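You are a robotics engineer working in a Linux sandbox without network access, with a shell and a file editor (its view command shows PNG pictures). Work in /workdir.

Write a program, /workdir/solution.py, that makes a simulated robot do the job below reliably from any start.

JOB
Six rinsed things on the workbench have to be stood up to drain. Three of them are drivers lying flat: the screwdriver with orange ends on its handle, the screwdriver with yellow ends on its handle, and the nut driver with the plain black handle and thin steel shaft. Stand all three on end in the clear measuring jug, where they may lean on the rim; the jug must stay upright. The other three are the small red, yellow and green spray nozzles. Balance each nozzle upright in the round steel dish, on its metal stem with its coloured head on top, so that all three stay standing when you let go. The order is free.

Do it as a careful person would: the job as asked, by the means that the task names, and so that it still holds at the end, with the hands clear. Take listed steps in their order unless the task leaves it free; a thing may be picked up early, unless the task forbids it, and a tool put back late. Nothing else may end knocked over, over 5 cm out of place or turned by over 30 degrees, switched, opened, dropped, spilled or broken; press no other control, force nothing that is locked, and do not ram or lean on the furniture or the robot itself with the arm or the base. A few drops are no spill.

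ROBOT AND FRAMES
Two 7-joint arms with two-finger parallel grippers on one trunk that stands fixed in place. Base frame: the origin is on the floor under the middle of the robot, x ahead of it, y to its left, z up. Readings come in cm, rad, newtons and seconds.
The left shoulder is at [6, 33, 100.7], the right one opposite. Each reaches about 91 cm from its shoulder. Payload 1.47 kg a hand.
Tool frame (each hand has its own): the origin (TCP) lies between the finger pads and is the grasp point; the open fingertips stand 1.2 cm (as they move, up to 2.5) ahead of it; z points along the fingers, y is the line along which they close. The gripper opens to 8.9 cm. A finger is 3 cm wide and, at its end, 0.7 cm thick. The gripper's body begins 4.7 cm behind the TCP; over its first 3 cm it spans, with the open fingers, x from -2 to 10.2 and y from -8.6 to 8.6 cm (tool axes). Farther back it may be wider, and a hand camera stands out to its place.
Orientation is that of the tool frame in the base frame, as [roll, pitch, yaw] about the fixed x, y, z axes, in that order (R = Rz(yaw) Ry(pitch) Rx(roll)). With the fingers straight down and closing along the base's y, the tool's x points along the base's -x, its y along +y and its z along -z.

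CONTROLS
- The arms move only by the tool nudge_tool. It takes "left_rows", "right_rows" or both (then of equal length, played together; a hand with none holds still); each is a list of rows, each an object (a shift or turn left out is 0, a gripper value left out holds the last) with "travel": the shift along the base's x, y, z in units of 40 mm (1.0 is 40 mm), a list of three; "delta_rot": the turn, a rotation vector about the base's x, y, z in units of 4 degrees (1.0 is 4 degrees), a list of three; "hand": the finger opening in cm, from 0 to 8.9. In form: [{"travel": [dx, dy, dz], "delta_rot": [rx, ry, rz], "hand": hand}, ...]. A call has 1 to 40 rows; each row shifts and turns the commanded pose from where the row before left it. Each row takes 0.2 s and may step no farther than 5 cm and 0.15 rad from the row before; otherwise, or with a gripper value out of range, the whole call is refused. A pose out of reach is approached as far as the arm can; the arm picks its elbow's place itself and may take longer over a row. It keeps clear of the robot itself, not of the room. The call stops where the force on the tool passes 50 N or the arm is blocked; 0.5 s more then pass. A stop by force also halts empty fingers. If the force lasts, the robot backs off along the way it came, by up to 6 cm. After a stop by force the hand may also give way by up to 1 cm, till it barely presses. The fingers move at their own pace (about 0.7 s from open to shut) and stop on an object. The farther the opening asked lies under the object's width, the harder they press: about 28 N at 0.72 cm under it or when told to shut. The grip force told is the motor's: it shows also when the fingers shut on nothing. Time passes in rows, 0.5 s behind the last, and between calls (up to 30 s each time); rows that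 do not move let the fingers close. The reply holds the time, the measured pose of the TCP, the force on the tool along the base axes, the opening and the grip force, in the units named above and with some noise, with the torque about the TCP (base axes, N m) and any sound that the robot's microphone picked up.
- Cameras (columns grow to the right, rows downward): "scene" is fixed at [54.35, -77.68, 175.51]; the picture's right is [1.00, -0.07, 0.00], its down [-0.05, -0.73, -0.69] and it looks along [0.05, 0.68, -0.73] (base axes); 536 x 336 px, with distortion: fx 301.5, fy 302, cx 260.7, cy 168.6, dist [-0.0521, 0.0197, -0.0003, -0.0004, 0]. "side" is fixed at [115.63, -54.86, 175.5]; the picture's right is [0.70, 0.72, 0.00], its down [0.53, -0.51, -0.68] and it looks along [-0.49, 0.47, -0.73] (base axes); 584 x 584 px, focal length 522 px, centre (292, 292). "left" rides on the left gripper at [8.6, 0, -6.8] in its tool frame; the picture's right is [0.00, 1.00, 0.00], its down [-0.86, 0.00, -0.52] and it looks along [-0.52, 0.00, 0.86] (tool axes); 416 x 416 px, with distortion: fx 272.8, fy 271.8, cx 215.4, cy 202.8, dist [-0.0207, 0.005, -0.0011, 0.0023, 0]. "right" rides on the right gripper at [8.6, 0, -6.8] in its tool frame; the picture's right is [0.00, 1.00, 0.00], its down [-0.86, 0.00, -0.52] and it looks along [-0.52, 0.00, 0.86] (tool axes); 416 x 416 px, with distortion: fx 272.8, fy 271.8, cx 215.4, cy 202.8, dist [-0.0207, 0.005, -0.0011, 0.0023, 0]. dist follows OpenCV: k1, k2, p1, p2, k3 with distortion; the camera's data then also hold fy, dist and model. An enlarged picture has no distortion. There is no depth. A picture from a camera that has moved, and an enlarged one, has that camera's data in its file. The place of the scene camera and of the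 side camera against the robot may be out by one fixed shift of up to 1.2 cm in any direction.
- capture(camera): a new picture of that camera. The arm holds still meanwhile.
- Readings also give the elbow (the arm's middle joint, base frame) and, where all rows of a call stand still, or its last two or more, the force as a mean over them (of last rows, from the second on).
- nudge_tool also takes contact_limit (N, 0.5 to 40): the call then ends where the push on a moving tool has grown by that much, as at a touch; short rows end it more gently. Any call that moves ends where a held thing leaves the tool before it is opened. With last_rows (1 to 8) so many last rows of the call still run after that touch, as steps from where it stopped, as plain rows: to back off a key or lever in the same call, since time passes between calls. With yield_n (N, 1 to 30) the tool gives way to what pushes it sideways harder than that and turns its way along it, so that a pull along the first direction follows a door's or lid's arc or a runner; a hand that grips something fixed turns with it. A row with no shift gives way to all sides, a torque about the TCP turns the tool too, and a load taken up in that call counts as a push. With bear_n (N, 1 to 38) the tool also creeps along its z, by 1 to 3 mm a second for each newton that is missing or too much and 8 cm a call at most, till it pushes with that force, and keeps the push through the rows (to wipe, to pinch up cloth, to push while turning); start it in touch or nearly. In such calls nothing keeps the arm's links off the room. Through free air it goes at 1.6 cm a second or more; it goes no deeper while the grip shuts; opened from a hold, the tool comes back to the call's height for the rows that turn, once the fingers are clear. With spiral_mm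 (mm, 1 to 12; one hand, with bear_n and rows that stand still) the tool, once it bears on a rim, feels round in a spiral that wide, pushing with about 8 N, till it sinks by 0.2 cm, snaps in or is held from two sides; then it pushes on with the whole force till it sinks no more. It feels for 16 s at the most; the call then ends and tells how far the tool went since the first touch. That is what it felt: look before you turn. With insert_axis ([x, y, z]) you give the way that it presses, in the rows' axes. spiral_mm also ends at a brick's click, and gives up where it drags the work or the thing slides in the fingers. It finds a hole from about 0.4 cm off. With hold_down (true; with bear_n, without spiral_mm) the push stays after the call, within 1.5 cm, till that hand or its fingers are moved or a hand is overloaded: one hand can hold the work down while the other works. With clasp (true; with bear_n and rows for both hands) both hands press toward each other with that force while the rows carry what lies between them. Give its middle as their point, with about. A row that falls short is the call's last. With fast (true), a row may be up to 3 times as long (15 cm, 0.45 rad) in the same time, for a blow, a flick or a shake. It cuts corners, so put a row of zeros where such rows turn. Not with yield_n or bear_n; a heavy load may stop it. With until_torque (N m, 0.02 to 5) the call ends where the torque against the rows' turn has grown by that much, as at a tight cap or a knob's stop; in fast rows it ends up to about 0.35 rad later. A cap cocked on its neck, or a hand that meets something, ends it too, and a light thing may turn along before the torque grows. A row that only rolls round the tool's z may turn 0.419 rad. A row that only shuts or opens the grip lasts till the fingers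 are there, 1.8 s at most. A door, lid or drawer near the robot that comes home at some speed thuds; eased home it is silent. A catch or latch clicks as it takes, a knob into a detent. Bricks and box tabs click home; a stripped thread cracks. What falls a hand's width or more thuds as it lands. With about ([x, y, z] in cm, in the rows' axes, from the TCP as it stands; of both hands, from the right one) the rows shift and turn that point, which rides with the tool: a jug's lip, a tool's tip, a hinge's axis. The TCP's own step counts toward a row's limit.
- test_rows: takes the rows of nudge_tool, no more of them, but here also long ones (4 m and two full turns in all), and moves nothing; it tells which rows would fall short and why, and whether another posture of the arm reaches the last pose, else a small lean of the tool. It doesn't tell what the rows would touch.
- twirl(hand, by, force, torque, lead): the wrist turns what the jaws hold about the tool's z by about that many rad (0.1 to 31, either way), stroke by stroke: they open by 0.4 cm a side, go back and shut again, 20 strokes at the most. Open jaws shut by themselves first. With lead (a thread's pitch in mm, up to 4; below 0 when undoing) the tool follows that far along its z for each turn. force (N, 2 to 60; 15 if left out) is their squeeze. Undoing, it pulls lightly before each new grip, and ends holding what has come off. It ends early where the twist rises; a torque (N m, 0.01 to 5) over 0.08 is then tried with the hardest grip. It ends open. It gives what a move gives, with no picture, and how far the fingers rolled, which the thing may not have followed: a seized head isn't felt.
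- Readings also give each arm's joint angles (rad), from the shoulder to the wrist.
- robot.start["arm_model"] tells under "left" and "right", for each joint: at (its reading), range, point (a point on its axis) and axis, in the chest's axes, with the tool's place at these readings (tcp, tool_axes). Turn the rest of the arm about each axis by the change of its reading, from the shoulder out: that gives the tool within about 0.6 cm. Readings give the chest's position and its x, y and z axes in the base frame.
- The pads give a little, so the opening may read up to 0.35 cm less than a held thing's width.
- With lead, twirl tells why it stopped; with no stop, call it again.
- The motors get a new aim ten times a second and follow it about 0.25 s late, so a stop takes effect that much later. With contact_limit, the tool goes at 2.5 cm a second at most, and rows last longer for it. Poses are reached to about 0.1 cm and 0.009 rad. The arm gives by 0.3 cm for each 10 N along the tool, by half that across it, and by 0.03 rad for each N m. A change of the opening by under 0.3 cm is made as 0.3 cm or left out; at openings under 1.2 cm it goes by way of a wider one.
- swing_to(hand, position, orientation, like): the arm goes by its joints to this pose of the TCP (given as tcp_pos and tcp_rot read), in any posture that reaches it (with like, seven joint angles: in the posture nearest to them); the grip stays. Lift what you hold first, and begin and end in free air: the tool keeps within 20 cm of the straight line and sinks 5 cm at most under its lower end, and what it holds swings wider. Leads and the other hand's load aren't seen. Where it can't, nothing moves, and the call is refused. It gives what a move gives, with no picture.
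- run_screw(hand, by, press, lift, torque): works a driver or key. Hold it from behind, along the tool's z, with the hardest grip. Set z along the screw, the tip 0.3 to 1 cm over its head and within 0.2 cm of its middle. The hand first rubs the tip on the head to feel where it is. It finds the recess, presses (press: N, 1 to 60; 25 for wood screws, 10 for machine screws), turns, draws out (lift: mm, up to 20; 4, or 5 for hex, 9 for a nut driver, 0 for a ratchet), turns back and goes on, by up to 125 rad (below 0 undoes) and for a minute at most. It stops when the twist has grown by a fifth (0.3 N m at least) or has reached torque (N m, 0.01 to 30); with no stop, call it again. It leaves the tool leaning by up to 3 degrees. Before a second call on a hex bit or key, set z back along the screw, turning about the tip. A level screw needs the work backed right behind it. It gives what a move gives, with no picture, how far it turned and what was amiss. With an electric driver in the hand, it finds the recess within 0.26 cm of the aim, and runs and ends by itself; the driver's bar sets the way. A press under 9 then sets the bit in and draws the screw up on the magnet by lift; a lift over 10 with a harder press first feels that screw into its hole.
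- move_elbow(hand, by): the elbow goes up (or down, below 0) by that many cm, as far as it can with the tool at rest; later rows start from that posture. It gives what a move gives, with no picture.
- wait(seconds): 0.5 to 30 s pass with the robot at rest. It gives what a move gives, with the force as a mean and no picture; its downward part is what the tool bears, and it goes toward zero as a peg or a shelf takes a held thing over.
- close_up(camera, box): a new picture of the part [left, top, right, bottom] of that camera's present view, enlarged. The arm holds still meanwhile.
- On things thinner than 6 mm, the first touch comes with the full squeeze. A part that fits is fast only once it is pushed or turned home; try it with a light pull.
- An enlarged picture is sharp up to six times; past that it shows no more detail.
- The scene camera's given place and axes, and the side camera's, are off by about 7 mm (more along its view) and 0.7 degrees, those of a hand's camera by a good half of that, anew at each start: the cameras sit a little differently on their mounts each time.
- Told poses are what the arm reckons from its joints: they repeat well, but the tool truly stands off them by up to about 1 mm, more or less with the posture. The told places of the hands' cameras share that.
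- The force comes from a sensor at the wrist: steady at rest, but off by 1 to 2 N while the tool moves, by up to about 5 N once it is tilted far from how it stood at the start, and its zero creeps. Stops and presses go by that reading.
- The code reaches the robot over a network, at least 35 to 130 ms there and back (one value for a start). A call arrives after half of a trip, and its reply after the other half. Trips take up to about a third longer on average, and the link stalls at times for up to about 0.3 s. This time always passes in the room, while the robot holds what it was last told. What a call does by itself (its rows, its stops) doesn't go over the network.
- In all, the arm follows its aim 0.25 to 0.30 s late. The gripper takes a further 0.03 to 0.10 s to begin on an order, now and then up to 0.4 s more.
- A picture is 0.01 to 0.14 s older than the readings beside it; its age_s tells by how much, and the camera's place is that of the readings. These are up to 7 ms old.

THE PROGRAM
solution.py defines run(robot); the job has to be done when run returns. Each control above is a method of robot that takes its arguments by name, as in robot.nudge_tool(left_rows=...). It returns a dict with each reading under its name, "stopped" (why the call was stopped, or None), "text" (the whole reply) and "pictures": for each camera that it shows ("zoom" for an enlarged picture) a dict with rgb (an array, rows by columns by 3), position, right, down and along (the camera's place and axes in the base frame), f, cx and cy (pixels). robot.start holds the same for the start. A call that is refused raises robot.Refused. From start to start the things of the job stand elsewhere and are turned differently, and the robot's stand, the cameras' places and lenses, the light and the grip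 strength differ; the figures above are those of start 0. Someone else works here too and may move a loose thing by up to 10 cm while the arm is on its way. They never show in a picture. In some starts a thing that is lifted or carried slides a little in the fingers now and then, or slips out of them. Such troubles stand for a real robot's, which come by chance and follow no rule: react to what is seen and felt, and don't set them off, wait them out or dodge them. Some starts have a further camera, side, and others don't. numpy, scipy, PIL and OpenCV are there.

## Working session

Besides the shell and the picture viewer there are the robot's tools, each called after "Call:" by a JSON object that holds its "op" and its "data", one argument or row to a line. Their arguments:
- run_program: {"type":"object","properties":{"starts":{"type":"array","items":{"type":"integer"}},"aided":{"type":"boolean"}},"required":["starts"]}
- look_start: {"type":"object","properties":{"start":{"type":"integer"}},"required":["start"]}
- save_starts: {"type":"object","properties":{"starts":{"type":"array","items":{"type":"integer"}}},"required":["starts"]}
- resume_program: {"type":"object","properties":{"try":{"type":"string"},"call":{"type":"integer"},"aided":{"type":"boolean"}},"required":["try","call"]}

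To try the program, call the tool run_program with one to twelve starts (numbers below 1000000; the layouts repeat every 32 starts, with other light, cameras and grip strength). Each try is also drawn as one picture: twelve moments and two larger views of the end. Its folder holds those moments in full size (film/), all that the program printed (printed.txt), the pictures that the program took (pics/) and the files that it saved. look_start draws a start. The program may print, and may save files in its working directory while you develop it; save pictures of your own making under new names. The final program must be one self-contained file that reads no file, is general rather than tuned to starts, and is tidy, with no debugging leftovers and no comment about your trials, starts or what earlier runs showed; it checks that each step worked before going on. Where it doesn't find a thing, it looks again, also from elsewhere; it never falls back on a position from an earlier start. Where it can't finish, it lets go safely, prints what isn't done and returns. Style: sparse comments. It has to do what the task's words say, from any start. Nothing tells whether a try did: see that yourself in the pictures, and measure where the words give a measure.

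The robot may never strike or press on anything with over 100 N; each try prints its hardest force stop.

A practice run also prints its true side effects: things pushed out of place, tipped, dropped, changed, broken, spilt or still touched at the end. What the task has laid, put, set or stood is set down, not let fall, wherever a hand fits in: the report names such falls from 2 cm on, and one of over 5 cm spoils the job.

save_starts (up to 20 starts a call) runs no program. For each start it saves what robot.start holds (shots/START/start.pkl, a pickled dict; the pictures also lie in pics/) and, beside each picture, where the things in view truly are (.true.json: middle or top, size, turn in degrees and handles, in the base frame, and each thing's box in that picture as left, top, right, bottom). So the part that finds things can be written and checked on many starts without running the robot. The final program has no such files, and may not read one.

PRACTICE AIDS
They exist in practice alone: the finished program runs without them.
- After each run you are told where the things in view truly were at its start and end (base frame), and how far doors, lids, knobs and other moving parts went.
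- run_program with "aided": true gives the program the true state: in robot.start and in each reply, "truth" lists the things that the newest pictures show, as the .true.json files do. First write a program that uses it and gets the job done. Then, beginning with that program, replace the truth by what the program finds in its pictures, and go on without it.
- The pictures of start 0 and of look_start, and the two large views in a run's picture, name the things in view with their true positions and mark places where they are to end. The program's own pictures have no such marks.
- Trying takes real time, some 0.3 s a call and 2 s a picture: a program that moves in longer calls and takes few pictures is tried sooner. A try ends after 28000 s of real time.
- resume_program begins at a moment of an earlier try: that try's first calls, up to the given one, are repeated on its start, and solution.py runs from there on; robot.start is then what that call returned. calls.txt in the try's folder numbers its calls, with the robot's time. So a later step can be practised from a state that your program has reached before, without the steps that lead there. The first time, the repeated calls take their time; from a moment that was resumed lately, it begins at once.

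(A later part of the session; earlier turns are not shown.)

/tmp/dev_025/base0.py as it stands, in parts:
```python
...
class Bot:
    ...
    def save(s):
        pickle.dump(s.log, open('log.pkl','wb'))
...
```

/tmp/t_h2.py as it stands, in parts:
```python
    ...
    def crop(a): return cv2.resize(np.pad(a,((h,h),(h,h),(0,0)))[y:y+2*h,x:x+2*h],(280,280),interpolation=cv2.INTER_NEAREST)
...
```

```bash
cd /workdir; sed -n '1517,1818p' solution.py; sed -n '880,945p' solution.py
```

```text
class Job(Survey):
    """Stands the things up; source is where the load came from, spans where drivers and nozzles may be laid."""

    def __init__(self, robot):
        super().__init__(robot)
        self.doubted, self.source, self.spans = {}, None, None

    def goal(self, arm, name, held, avoid=()):
        if name in DRIVERS:
            return jug_goal(self.scene, arm, name, held, self.done.intersection(DRIVERS), avoid)
        return dish_goal(self.scene, arm, name, held, sorted(self.done.intersection(NOZZLES)))

    def plan(self, name, limit=np.inf):
        """The best (cost, arm, grip, where to take it, where to stand it), or None."""
        scene, thing = self.scene, self.scene.things[name]
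        for arm in self.by_reach(thing[0]):
            plans = {}
            for grip, pick in reachable(scene, arm, standing_grips(scene, arm, name)):
                held = in_tool(thing, grip.p, grip.R)
                angle = round(np.degrees(np.arctan2(held[1][0], held[1][2])) / 4)
                if angle not in plans and pick.cost + 1 < min([limit, *(plan[0] for plan in plans.values())]):
                    goal = self.goal(arm, name, held)
                    plans[angle] = pick.cost + goal.cost if goal else np.inf, arm, grip, pick, goal
            best = min(plans.values(), key=lambda plan: plan[0], default=None)
            if best and best[0] < limit:
                return best
        return None

    def insist(self, seen, name, place):
        """Raises Trouble if a thing isn't seen in its place, unless that place has been doubted and measured again."""
        if not seen and (name not in self.doubted or distance(self.doubted[name], place) > 0.6):
            self.doubted[name] = place
            raise Trouble(f'the {name} was not where it had been')

    def check_place(self, arm, name):
        """Looks whether the thing under the hand is still where it was measured; returns a small correction."""
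        origin, axis = self.scene.things[name]
        view = arm.look()
        if name in DRIVERS:
            pose, quality = find_drivers(view, self.scene.bench, [name], np.r_[origin[:2], bearing(axis)])[name]
            shift = level(pose - origin)
            seen = quality > 0.42 and abs(shift @ axis) < 1.6 and abs(np.cross(shift, axis)[2]) < 0.6
            self.insist(seen, name, origin)
            return np.zeros(3)
        shifts = [level(view.eye + ray * (origin[2] - view.eye[2]) / ray[2] - origin)
                  for _, _, ray in self.heads(view, name)]
        shift = min(shifts, key=np.linalg.norm, default=10 * UP)
        seen = np.linalg.norm(shift) < 0.7
        self.insist(seen, name, origin)
        self.scene.things[name] = origin + seen * shift, axis
        return seen * shift

    def check_vessel(self, view, name):
        """Raises Trouble if the picture shows the jug or the dish in a new place; returns how well the old fits."""
        known = getattr(self.scene, name)
        (best, quality), (_, fit) = (VESSELS[name][0](view, self.scene.bench, near) for near in (None, known))
        try:
            self.insist(quality < max(0.45, 1.4 * fit + 0.05) or not 1.3 < distance(best, known) < 13, name, known)
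        except Trouble:
            self.move_vessel(name, best, True)
            raise
        return fit

    def close_on(self, arm, name, pick, opening):
        arm.grip(opening)
        self.go(arm, pick.q)
        p = pick.p + self.check_place(arm, name)
        if not (arm.line(p + 3.5 * UP, pick.R, touch=4) and arm.line(p, pick.R, step=0.25, touch=4)):
            if arm.pose()[0][2] > p[2] + 0.5:
                raise Trouble('the fingers met something on the way down')
            arm.line(arm.pose()[0] + 0.2 * UP)
        arm.grip(0)
        arm.rest()
        arm.opening = float(arm.reading('grip_width'))
        self.done.discard(name)

    def take(self, arm, name, pick, opening):
        self.close_on(arm, name, pick, opening)
        if not (2.3 if name in DRIVERS else 0.6) < arm.opening < 3.8:
            arm.grip(opening)
            raise Trouble('the grip missed')
        arm.load, arm.held = name, in_tool(self.scene.things.pop(name), *arm.pose())
        self.source = pick._replace(p=arm.pose()[0])

    def carry(self, arm, goal, away):
        arm.carry(self.scene, goal.p + away, goal.R, goal.q, self.other(arm))

    def set_down(self, arm, goal, early, late):
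        """Lowers the load till it touches; True if that is between early above and late below the goal."""
        if not arm.line(goal.p + goal.away * early / goal.away[2], goal.R, step=0.35, touch=2.5):
            return False
        arm.rest()
        touched = not arm.line(goal.p - late * UP, goal.R, step=0.055, touch=1.6)
        arm.rest()
        return touched

    def let_go(self, arm):
        name = arm.load
        self.scene.things[name] = in_base(arm.held, *arm.pose())
        self.hints[name] = self.scene.things[name][0]
        arm.grip(arm.opening + (1.3 if name in DRIVERS else 1.0))
        arm.rest()

    def lay_down(self, arm, goal):
        self.carry(arm, goal, 2 * UP)
        self.set_down(arm, goal, 1.2, 0.8)
        self.let_go(arm)
        arm.line(arm.pose()[0] + 7 * UP, step=1.0)

    def lift_over(self, name, arm, grip, pick, goal):
        self.take(arm, name, pick, grip.opening)
        self.lay_down(arm, goal)

    def slide(self, name, arm, grip, pick, goal):
        self.close_on(arm, name, pick, grip.opening)
        held = in_tool(self.scene.things[name], *arm.pose())
        arm.line(arm.pose()[0] + 0.15 * UP)
        arm.line(goal.p + 0.15 * UP, goal.R, step=0.4, touch=8)
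        self.scene.things[name] = in_base(held, *arm.pose())
        self.hints[name] = self.scene.things[name][0]
        arm.grip(grip.opening)
        arm.line(arm.pose()[0] + goal.away, step=1.0)

    def turn_round(self, name):
        """Puts a thing down anew, so that it is easier to take."""
        planners = (standing_move, turning_move) if name in NOZZLES else (turning_move, sliding_move, raking_move)
        for planner, arm in itertools.product(planners, self.by_reach(self.scene.things[name][0])):
            if move := planner(self.scene, arm, name, self.spans[name in NOZZLES]):
                self.park(self.other(arm))
                (self.slide if planner in (sliding_move, raking_move) else self.lift_over)(name, arm, *move)
                return True
        return False

    def make_room(self, name):
        """Moves a neighbour out of the way of a thing that cannot be taken."""
        scene = self.scene
        gaps = {other: spacing(scene.balls(name), scene.balls(other)) for other in scene.things
                if other != name and not (other in DRIVERS and other in self.done)}
        neighbours = [other for other in sorted(gaps, key=gaps.get) if gaps[other] < 3.5]
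        return not self.plan(name) and any(self.turn_round(other) for other in neighbours)

    def see_held(self, arm, watcher, goal):
        """Brings the driver over the jug and measures how it sits in the fingers; returns the last picture."""
        p, views, poses = goal.p + goal.away, [], []
        asides = [way * unit(np.cross(UP, p - watcher.pose()[0])) for way in (5, -5)]
        aside = min(asides, key=lambda aside: (arm.solve(p + 1.3 * aside, goal.R, goal.q) is None,
                                               abs(self.scene.bench.depth(p + aside) - SAFE_DEPTH)))
        self.carry(arm, goal, goal.away + aside * (arm.solve(p + aside, goal.R, goal.q) is not None))
        for point in (p + aside, p):
            arm.line(point, goal.R, step=1.5)
            arm.rest()
            views.append(watcher.look())
            poses.append(arm.pose())
        held, quality = fit_held(views, poses, arm.load, arm.held)
        if quality > 0.3:
            arm.held = held
        return views[1]

    def stand_driver(self, name, arm, grip, pick, goal):
        watcher, avoid = self.other(arm), []
        busy = np.concatenate([arm.body(q, arm.balls()) for q in np.linspace(pick.q, goal.q, 5)])
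        watch = watch_goal(self.scene, watcher, np.r_[busy, carried(arm.balls(), goal.p, goal.R)], goal.R)
        self.park(watcher)
        arm.grip(grip.opening)
        self.go(arm, pick.q)
        if watch is not None:
            watcher.grip(OPEN)
            self.go(watcher, watch)
        self.take(arm, name, pick, grip.opening)
        if watch is None:
            self.carry(arm, goal, goal.away)
        else:
            before = self.check_vessel(watcher.look(), 'jug')
        for _ in range(3):
            if watch is not None:
                fit = self.check_vessel(self.see_held(arm, watcher, goal), 'jug')
                self.insist(fit > before - 0.3, 'jug', self.scene.jug)
            goal = self.goal(arm, name, arm.held, avoid)
            if goal is None:
                raise Trouble('it does not fit in as it is held')
            self.go(arm, goal.q)
            if self.set_down(arm, goal, 1.0, 1.8):
                break
            arm.line(goal.p + goal.away, goal.R, step=1.0)
            avoid.append(bearing(goal.away))
        else:
            raise Trouble('it did not reach the bottom of the jug')
        self.let_go(arm)
        self.done.add(name)
        p = arm.pose()[0] + UP
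        arm.line(p - 2 * goal.R[:, 2], step=0.6)
        arm.line(p - 6 * goal.R[:, 2], step=1.0)
        arm.line(p - 8 * goal.R[:, 2] + 8 * UP)

    def stand_nozzle(self, name, arm, grip, pick, goal):
        self.park(self.other(arm))
        self.take(arm, name, pick, grip.opening)
        if abs(arm.opening - 2 * HEAD_RADIUS) > 0.3:
            raise Trouble('it sits askew in the fingers')
        self.carry(arm, goal, 4 * UP)
        self.check_vessel(arm.look(), 'dish')
        if not self.set_down(arm, goal, 1.2, 0.8):
            raise Trouble('it did not reach the bottom of the dish')
        self.let_go(arm)
        self.done.add(name)
        arm.line(arm.pose()[0] + 6 * UP, step=0.7)

    def stand(self, name):
        stood = set(self.done)
        self.inspect('jug' if name in DRIVERS else 'dish')
        if stood - self.done:
            raise Trouble('another thing has fallen over and goes first')
        if name not in self.done:
            self.locate(name)
        if name in self.done:
            return
        plan = self.plan(name, HARD)
        for _ in range(4):
            if plan or not (self.turn_round(name) or self.make_room(name)):
                break
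            self.locate(name)
            plan = self.plan(name)
        plan = plan or self.plan(name)
        if plan is None:
            raise Trouble('there is no way to take it')
        (self.stand_driver if name in DRIVERS else self.stand_nozzle)(name, *plan[1:])

    def free_hand(self, arm):
        """Lifts the hand clear; what it holds goes back, or else down where it is."""
        top, (p, R) = self.scene.bench.top, arm.pose()
        with contextlib.suppress(Trouble):
            if arm.load and distance(p, self.source.p) + abs(p[2] - self.source.p[2]) < 0.5:
                self.let_go(arm)
            if p[2] < top + 28:
                arm.line(p + (20 if arm.load in DRIVERS and R[2] @ arm.held[1] < -0.7 else 8) * UP, step=0.8)
            if arm.load:
                self.lay_down(arm, self.source)
        with contextlib.suppress(Trouble):
            if arm.load:
                arm.line(level(arm.pose()[0]) + top * UP, step=0.25, touch=2.5)
                self.let_go(arm)
                arm.line(arm.pose()[0] + 12 * UP, step=1.0)

    def attempt(self, step, name):
        """Runs a step on a thing; returns the trouble that ended it, if any, with the hands free again."""
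        try:
            step(name)
        except Exception as trouble:
            print(f'{name}: {trouble}')
            for arm in self.arms:
                self.free_hand(arm)
            return trouble
        return None

    def order(self, names):
        """The cheapest order in which to stand these drivers, after its cost."""
        things, options = self.scene.things, [(0, [])] * (not names)
        for name in names:
            plan, lying = self.plan(name, HARD), things.pop(name)
            if plan:
                _, _, grip, _, goal = plan
                things[name] = in_base(in_tool(lying, grip.p, grip.R), goal.p, goal.R)
                self.done.add(name)
            cost, rest = self.order([other for other in names if other != name])
            options.append((cost + (plan[0] if plan else HARD + len(rest)), [name] + rest))
            things[name] = lying
            self.done.discard(name)
        return min(options)

    def span(self, vessel):
        """The stretch of the bench that a vessel and its things take up."""
        scene = self.scene
        points = [scene.balls(name)[:, :3] for name in VESSELS[vessel][2] if name in scene.things]
        across = np.vstack([*points, self.hints.get(vessel, np.zeros(3))]) @ scene.bench.across
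        return across.min() - 2, across.max() - 2

    def work(self):
        self.prepare()
        self.spans = [self.span(vessel) for vessel in VESSELS]
        seen = [name for name in DRIVERS if name in self.scene.things and self.scene.jug is not None]
        tries = dict.fromkeys([*self.order(seen)[1], *DRIVERS, *NOZZLES], 0)

        def left():
            return [name for name in tries if name not in self.done and tries[name] < TRIES]

        while left():
            name = min(left(), key=lambda name: tries[name] // 3)
            tries[name] += 3 if isinstance(self.attempt(self.stand, name), Lost) else 1
            for vessel in () if left() else VESSELS:
                self.attempt(self.inspect, vessel)
        for arm in self.arms:
            self.park(arm)


def run(robot):
    job = Job(robot)
    try:
        job.work()
    except Exception as trouble:
        print(f'Stopped: {trouble}')
    undone = [name for name in (*DRIVERS, *NOZZLES) if name not in job.done]
    print('Not done: ' + ', '.join(undone) if undone else 'All six things stand.')
                    return
                if not (there and self.can_swing(way)):
                    break
        raise Trouble('there is no clear way')

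    def low_paths(self, scene, p, R, start, goal):
        """Paths (points, turns, pace) to (p, R) with the load as low as there is room, farthest from the edge first."""
        bench, balls, (at, now) = scene.bench, self.balls(), self.pose()
        middle, shares = thing_balls(self.load, *self.held)[:, :3].mean(0), np.linspace(0, 1, 25)
        line = level(np.linspace(at + now @ middle, p + R @ middle, len(shares)))
        inward = np.outer((SAFE_DEPTH - bench.depth(line)) * ramp(np.abs(shares - 0.5), 0.5, 0.3), bench.inward)
        heights, paths = bench.top + np.arange(2, 48, 1.25), []
        for pull, stretch in itertools.product((0, 0.5, 1), ((0, 1), (0.1, 0.6), (0.4, 0.9))):
            turns = np.array([self.forward(start + share * (goal - start))[1] for share in ramp(shares, *stretch)])
            points = level(line + pull * inward - turns @ middle)
            gaps = scene.gap(carried(balls, points[:, None] + np.outer(heights, UP), turns[:, None]))
            blocked = gaps < min(1.5, gaps[[0, -1], -1].min() - 0.1)
            if blocked[:, -1].any():
                continue
            needed = maximum_filter1d(np.max(blocked * heights, 1) + 2, 3)
            needed = np.r_[at[2], np.maximum(needed, heights[0]), p[2]]
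            points = np.r_[[at], points, [p]]
            points[:, 2] = np.minimum(np.maximum.accumulate(needed), np.maximum.accumulate(needed[::-1])[::-1])
            turns = Rotation.from_matrix(np.r_[[now], turns, [R]])
            steps = np.maximum(np.linalg.norm(np.diff(points, axis=0), axis=1) / 2.2,
                               (turns[1:] * turns[:-1].inv()).magnitude() / 0.08)
            load = (points + turns.apply(middle))[1:]
            depth, bounce = bench.depth(load), 1.5 + 0.45 * (load[:, 2] - bench.top)
            risk = steps @ (np.exp(-depth / bounce) + np.exp((depth - 2 * SAFE_DEPTH) / bounce) + 0.02)
            paths.append((risk, points, turns, np.cumsum(np.r_[0, steps + 1e-3])))
        return [path[1:] for path in sorted(paths, key=lambda path: path[0])]

    def can_follow(self, scene, q, poses, other):
        """Whether the arm reaches all the poses in turn from posture q, clear of the scene and of the other arm."""
        obstacle = other.body(other.reading('joint angles'), other.balls())
        for p, R in poses:
            before, q = q, self.solve(p, R, q)
            if q is None or np.abs(q - before).max() > 0.9:
                return False
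            if scene.gap(self.body(q, np.empty((0, 4)))) < 2 or spacing(self.body(q, self.balls()), obstacle) < 4:
                return False
        return self.reaches(poses)

    def carry(self, scene, p, R, goal, other):
        """Takes the load to the pose (p, R), which lies near the joint angles of goal."""
        paths = ((q, *path) for _, q in self.postures(goal) for path in self.low_paths(scene, p, R, q, goal))
        for q, points, turns, pace in paths:
            if self.can_follow(scene, q, list(zip(points, turns.as_matrix()))[1:], other):
                shares = np.linspace(0, 1, int(pace[-1]) + 4)[1:]
                times = pace[-1] * shares ** 2 * (3 - 2 * shares)
                path = np.array([np.interp(times, pace, part) for part in points.T]).T
                if not self.follow(list(zip(path, Slerp(pace, turns)(times.clip(0, pace[-1])).as_matrix()))):
                    raise Trouble('the arm was stopped on its way')
                break
        if not self.is_at(p, R):
            at = self.pose()[0]
            self.line(at + np.clip(scene.bench.top + 12 - at[2], 0, 8) * UP, step=1.0)
            self.travel(scene, goal, other)
            self.line(p, R, step=1.0)


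Grip = collections.namedtuple('Grip', 'cost p R opening')
# A pose to move to from p + away, and the joint angles there.
Goal = collections.namedtuple('Goal', 'cost p R away q')
GRIP_FROM_TIP = 17.6
```

```bash
cd /workdir; cat > /tmp/mont.py <<'E'
import sys
from PIL import Image, ImageDraw
out, cols, size, run = sys.argv[1], int(sys.argv[2]), int(sys.argv[3]), sys.argv[4]
names = sys.argv[5].split(',')
import glob
rows = (len(names)+cols-1)//cols
M = Image.new('RGB', (cols*size, rows*size))
for i, n in enumerate(names):
    f = glob.glob(f'/workdir/runs/{run}/pics/{int(n):03d}_*.png')[0]
    im = Image.open(f).convert('RGB').resize((size, size))
    ImageDraw.Draw(im).text((3, 3), n, fill=(255, 255, 0))
    M.paste(im, ((i % cols)*size, (i//cols)*size))
M.save(out)
E
python /tmp/mont.py /tmp/m191.png 5 300 031_start191 361,381,384,388,396,408,411,424,436,439,453,464,467,470,474,487,491,509,512,535,538,542,561,564,595
```

```text
(no output)
```

View /tmp/m191.png

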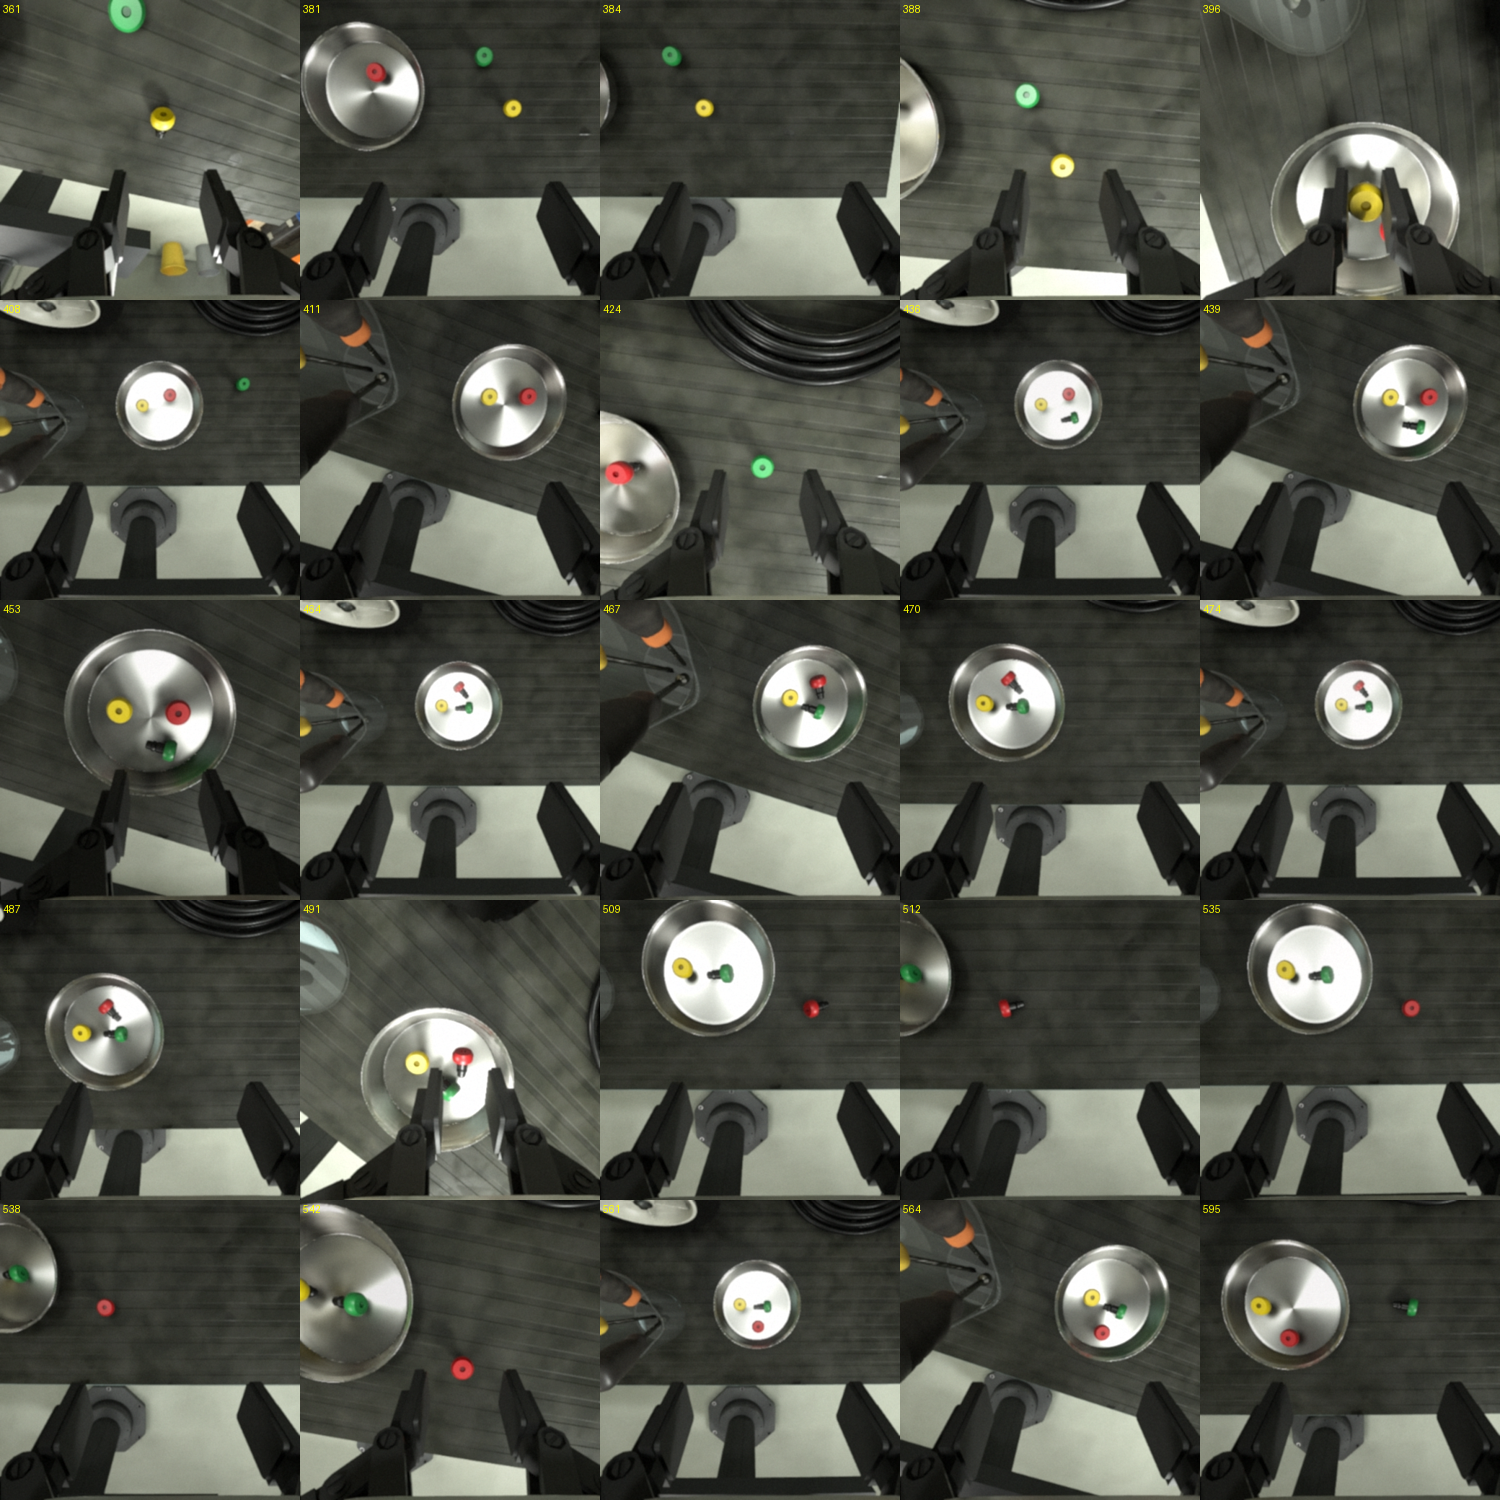

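```bash
cd /workdir/runs; ls 031_start182/film; python - <<'E'
from PIL import Image, ImageDraw
M = Image.new('RGB', (1600, 1200))
for i, s in enumerate(range(180, 192)):
    im = Image.open(f'031_start{s}/film.png').convert('RGB')
    import glob
    fs = sorted(glob.glob(f'031_start{s}/pics/*_right.png')+glob.glob(f'031_start{s}/pics/*_left.png'), key=lambda f: int(f.split('/')[-1].split('_')[0]))
    a = Image.open(fs[-2]).convert('RGB').crop((0,0,416,300)).resize((400, 288))
    f = sorted(glob.glob(f'031_start{s}/film/*'))[-1]
    b = Image.open(f).convert('RGB')
    M.paste(a, ((i%4)*400, (i//4)*400))
    ImageDraw.Draw(M).text(((i%4)*400+3, (i//4)*400+3), str(s), fill=(255,255,0))
M.crop((0,0,1600,1090)).save('/tmp/ends.png')
print(b.size)
E
sed -n '1,140p' 031_start182/calls.txt | awk '{printf "%s:%s:%s ", $1,$2,$4} END {print ""}' | fold -w 220; ls 031_start182/pics | grep png | head -45 | tr '\n' ' '
```

```text
00_0s.png
01_29s.png
02_103s.png
03_134s.png
04_171s.png
05_213s.png
06_250s.png
07_320s.png
08_395s.png
09_496s.png
10_614s.png
11_724s.png
(640, 400)
1:5.7:nudge_tool 2:6.8:wait 3:6.9:capture 4:8.4:wait 5:8.5:capture 6:14.2:nudge_tool 7:15.3:wait 8:15.4:capture 9:16.9:wait 10:17.0:capture 11:21.4:nudge_tool 12:22.4:wait 13:22.5:capture 14:25.5:nudge_tool 15:28.6:nudge
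_tool 16:29.7:wait 17:29.7:capture 18:32.9:nudge_tool 19:34.0:wait 20:34.0:capture 21:36.5:nudge_tool 22:38.8:nudge_tool 23:39.9:wait 24:40.0:capture 25:42.1:nudge_tool 26:43.2:wait 27:43.3:capture 28:67.2:nudge_tool 29:
68.3:wait 30:68.4:capture 31:70.9:nudge_tool 32:72.0:wait 33:72.1:capture 34:102.7:nudge_tool 35:105.4:nudge_tool 36:106.5:wait 37:106.6:capture 38:110.4:nudge_tool 39:111.5:wait 40:111.6:capture 41:115.4:nudge_tool 42:1
17.8:nudge_tool 43:123.5:nudge_tool 44:127.3:nudge_tool 45:129.1:nudge_tool 46:130.3:nudge_tool 47:131.4:wait 48:131.5:capture 49:134.1:nudge_tool 50:136.8:nudge_tool 51:139.6:nudge_tool 52:144.2:nudge_tool 53:146.9:nudg
e_tool 54:152.6:nudge_tool 55:153.8:nudge_tool 56:154.9:wait 57:155.0:capture 58:159.8:nudge_tool 59:160.9:wait 60:161.0:capture 61:168.1:nudge_tool 62:170.8:nudge_tool 63:171.9:wait 64:171.9:capture 65:175.3:nudge_tool 
66:178.8:nudge_tool 67:179.8:nudge_tool 68:180.9:wait 69:181.9:nudge_tool 70:185.1:nudge_tool 71:186.1:nudge_tool 72:188.5:nudge_tool 73:190.7:nudge_tool 74:192.1:nudge_tool 75:193.2:wait 76:193.2:capture 77:198.8:nudge_
tool 78:201.6:nudge_tool 79:202.7:wait 80:202.8:capture 81:206.2:nudge_tool 82:209.6:nudge_tool 83:210.9:nudge_tool 84:212.0:wait 85:212.8:nudge_tool 86:216.0:nudge_tool 87:217.2:nudge_tool 88:219.7:nudge_tool 89:222.8:n
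udge_tool 90:224.8:nudge_tool 91:225.9:wait 92:226.0:capture 93:230.0:nudge_tool 94:231.1:wait 95:231.2:capture 96:237.2:nudge_tool 97:239.5:nudge_tool 98:241.1:nudge_tool 99:242.2:wait 100:242.3:capture 101:244.9:nudge_
tool 102:248.3:nudge_tool 103:249.3:nudge_tool 104:250.4:wait 105:251.4:nudge_tool 106:254.4:nudge_tool 107:255.4:nudge_tool 108:257.8:nudge_tool 109:259.8:nudge_tool 110:261.2:nudge_tool 111:262.3:wait 112:262.4:capture
 113:267.1:nudge_tool 114:269.4:nudge_tool 115:275.1:nudge_tool 116:278.9:nudge_tool 117:280.4:nudge_tool 118:281.5:wait 119:281.6:capture 120:284.2:nudge_tool 121:287.8:nudge_tool 122:288.8:nudge_tool 123:289.9:wait 124
:291.0:wait 125:291.1:capture 126:292.5:test_rows 127:301.2:nudge_tool 128:302.4:nudge_tool 129:303.2:nudge_tool 130:304.3:wait 131:305.4:wait 132:305.4:capture 133:306.9:nudge_tool 134:308.0:wait 135:309.1:wait 136:309.
2:capture 137:311.3:nudge_tool 138:319.9:nudge_tool 139:322.2:nudge_tool 140:323.2:wait 
000_left.png 000_right.png 000_scene.png 000_side.png 004_left.png 006_left.png 010_right.png 012_right.png 016_right.png 021_left.png 025_left.png 030_right.png 033_right.png 037_right.png 040_right.png 045_left.png 049_left.png 059_left.png 071_left.png 075_left.png 080_left.png 094_left.png 099_left.png 113_left.png 116_left.png 122_left.png 135_left.png 144_left.png 150_right.png 158_right.png 162_right.png 180_left.png 184_left.png 190_left.png 197_right.png 203_right.png 208_right.png 226_left.png 230_left.png 236_left.png 243_right.png 250_right.png 254_right.png 271_right.png 274_right.png 
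```

View /tmp/ends.png

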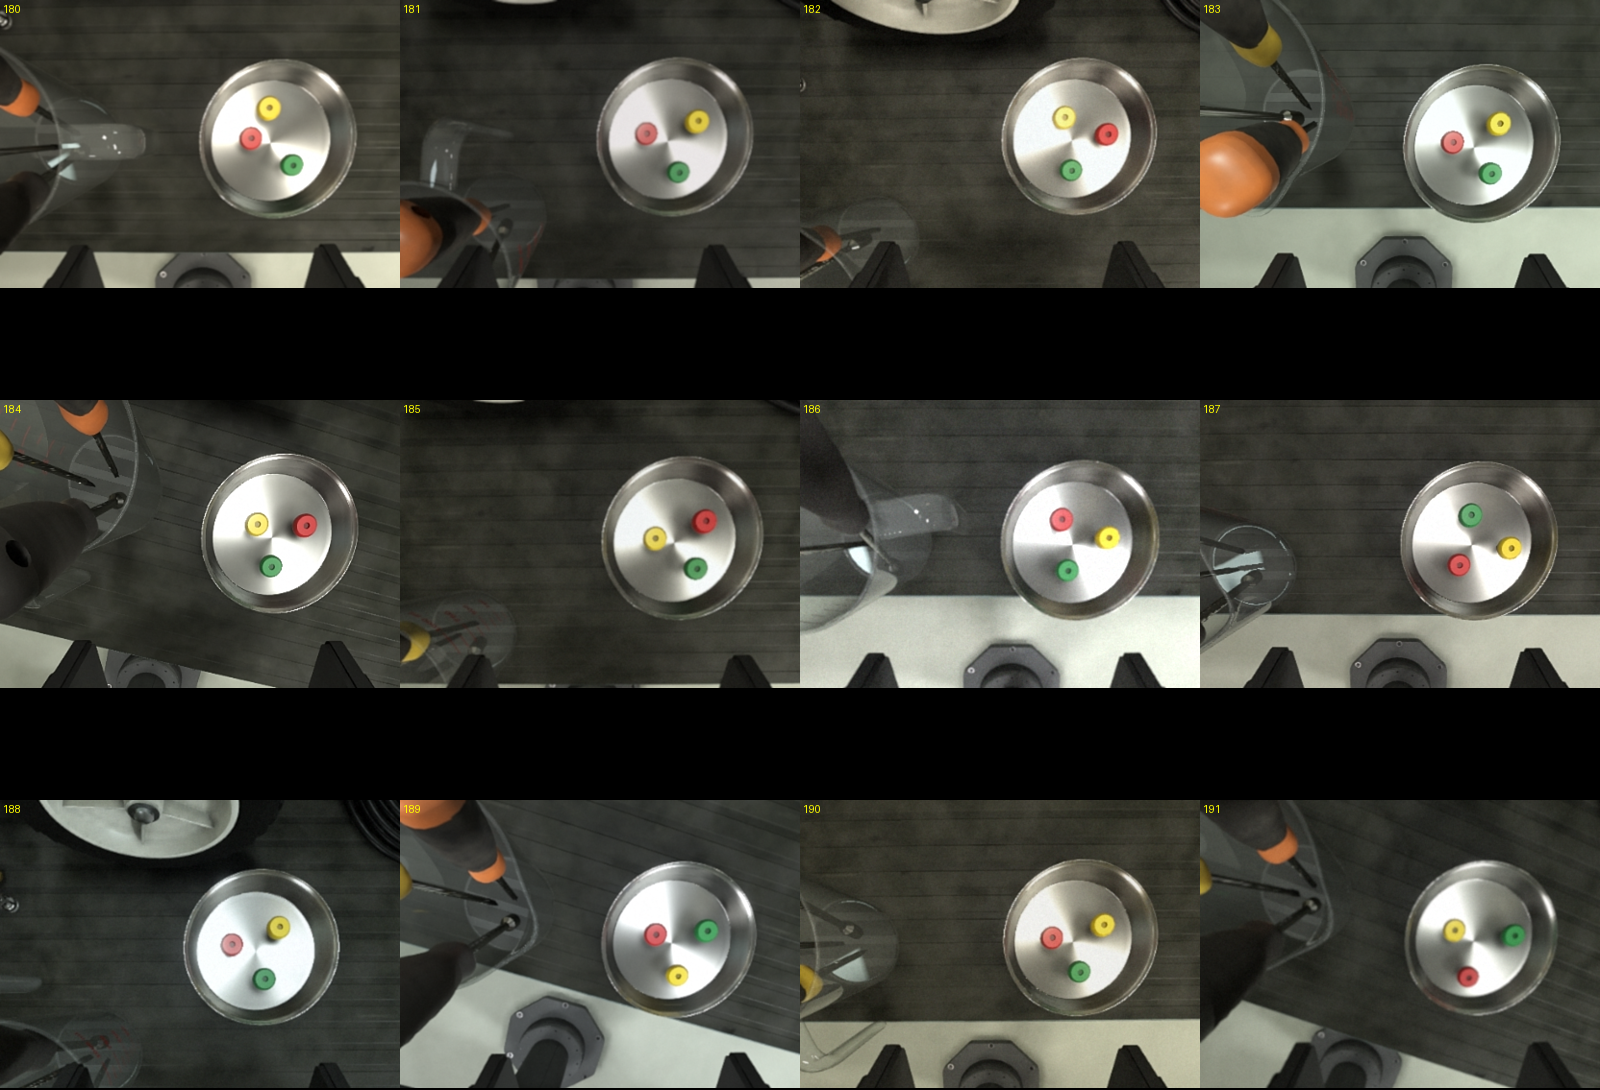

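View /workdir/runs/031_start182/film.png

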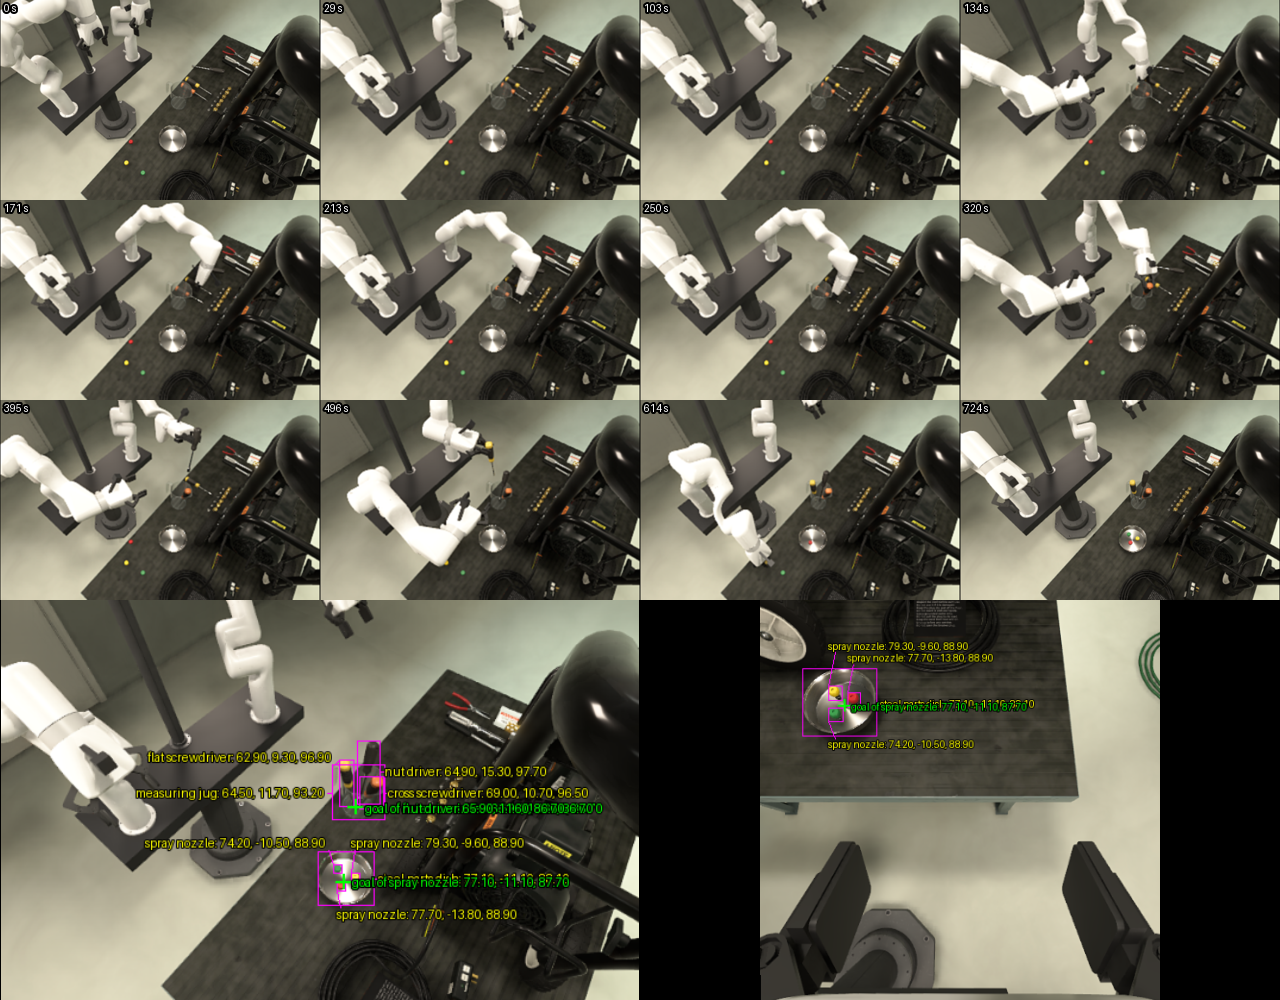

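```bash
cd /workdir/runs; for s in 181 189 190 191; do echo $s; ls 031_start$s/pics | grep png | sed -n '14,34p' | tr '\n' ' '; echo; done; python /tmp/mont.py /tmp/m182.png 4 380 031_start182 49,59,71,75,80,94,99,116; sed -n '725,790p' /workdir/solution.py
```

```text
181
035_right.png 038_right.png 043_left.png 047_left.png 054_left.png 062_right.png 069_right.png 073_right.png 093_left.png 097_left.png 104_left.png 111_right.png 118_right.png 122_right.png 142_left.png 145_left.png 152_left.png 164_left.png 168_left.png 171_left.png 178_left.png 
189
038_right.png 041_right.png 046_left.png 050_left.png 058_left.png 065_right.png 073_right.png 078_right.png 097_left.png 101_left.png 108_left.png 115_right.png 123_right.png 127_right.png 146_left.png 149_left.png 156_left.png 165_left.png 169_left.png 172_left.png 179_left.png 
190
037_right.png 040_right.png 045_left.png 049_left.png 057_left.png 064_right.png 073_right.png 077_right.png 096_left.png 100_left.png 107_left.png 114_right.png 122_right.png 126_right.png 146_left.png 149_left.png 157_left.png 166_left.png 169_left.png 172_left.png 177_left.png 
191
037_right.png 040_right.png 046_left.png 050_left.png 059_left.png 070_left.png 073_left.png 081_left.png 088_right.png 098_left.png 101_left.png 107_left.png 121_left.png 128_left.png 135_right.png 142_right.png 146_right.png 164_left.png 167_left.png 174_left.png 180_right.png 
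        super().__init__(robot.start, name)
        self.robot, self.name, self.readings = robot, name, readings
        self.side = 1 if name == 'left' else -1
        self.mount, self.opening = np.zeros(4), float(self.reading('grip_width'))
        self.load = self.held = None
        self.home = self.solve(np.array([44.0, 37 * self.side, 126]), tilted(0, 45))

    def reading(self, key):
        return np.array(self.readings[f'{self.name}_{key}'], float)

    def pose(self):
        return self.reading('tcp_pos'), Rotation.from_euler('xyz', self.reading('tcp_rot')).as_matrix()

    def call(self, control, **arguments):
        try:
            reply = getattr(self.robot, control)(**arguments)
        except self.robot.Refused as refusal:
            raise Refusal(f'the robot refused: {refusal}') from None
        self.readings.update(reply)
        if self.load and self.reading('grip_width') < 0.35:
            self.load, self.opening = None, 0.0
            raise Trouble('it slipped out of the fingers')
        return reply['stopped']

    def rest(self, seconds=0.5):
        self.call('wait', seconds=seconds)

    def look(self):
        self.rest()
        reply = self.robot.capture(camera=self.name)
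        return View(reply['pictures'][self.name], self.mount)

    def grip(self, opening):
        self.load = None
        if abs(opening - self.opening) > 0.25:
            self.call('nudge_tool', **{f'{self.name}_rows': [{'hand': float(opening)}]})
            self.opening = float(self.reading('grip_width'))

    def rows(self, poses):
        return [{'travel': list((b - a) / 4), 'delta_rot': list(np.degrees(rotvec(B @ A.T)) / 4)}
                for (a, A), (b, B) in zip([self.pose(), *poses], poses)]

    def follow(self, poses, touch=None):
        """Takes the tool through the poses, a row for each; False if it was stopped."""
        rows, limit = self.rows(poses), {} if touch is None else {'contact_limit': touch}
        return not any(self.call('nudge_tool', **{f'{self.name}_rows': rows[done:done + 40]}, **limit)
                       for done in range(0, len(rows), 40))

    def is_at(self, p, R):
        at, now = self.pose()
        return np.linalg.norm(at - p) < 0.7 and np.linalg.norm(rotvec(R @ now.T)) < 0.06

    def line(self, p, R=None, step=2.0, touch=None):
        """Moves the tool straight; True if it got there without a stop."""
        at, now = self.pose()
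        R = now if R is None else R
        spin = rotvec(R @ now.T)
        count = int(max(np.linalg.norm(p - at) / step, np.linalg.norm(spin) / 0.08)) + 1
        shares = np.arange(1, count + 1) / count
        poses = [(at + share * (p - at), cv2.Rodrigues(share * spin)[0] @ now) for share in shares]
        return self.follow(poses, touch) and self.is_at(p, R)

    def postures(self, goal):
        """Joint angles to plan from as (cost, angles): the present ones, and others that give the same pose."""
        actual, pose = self.reading('joint angles'), self.pose()
        others = [q for q in (self.solve(*pose), self.solve(*pose, goal)) if q is not None]
```

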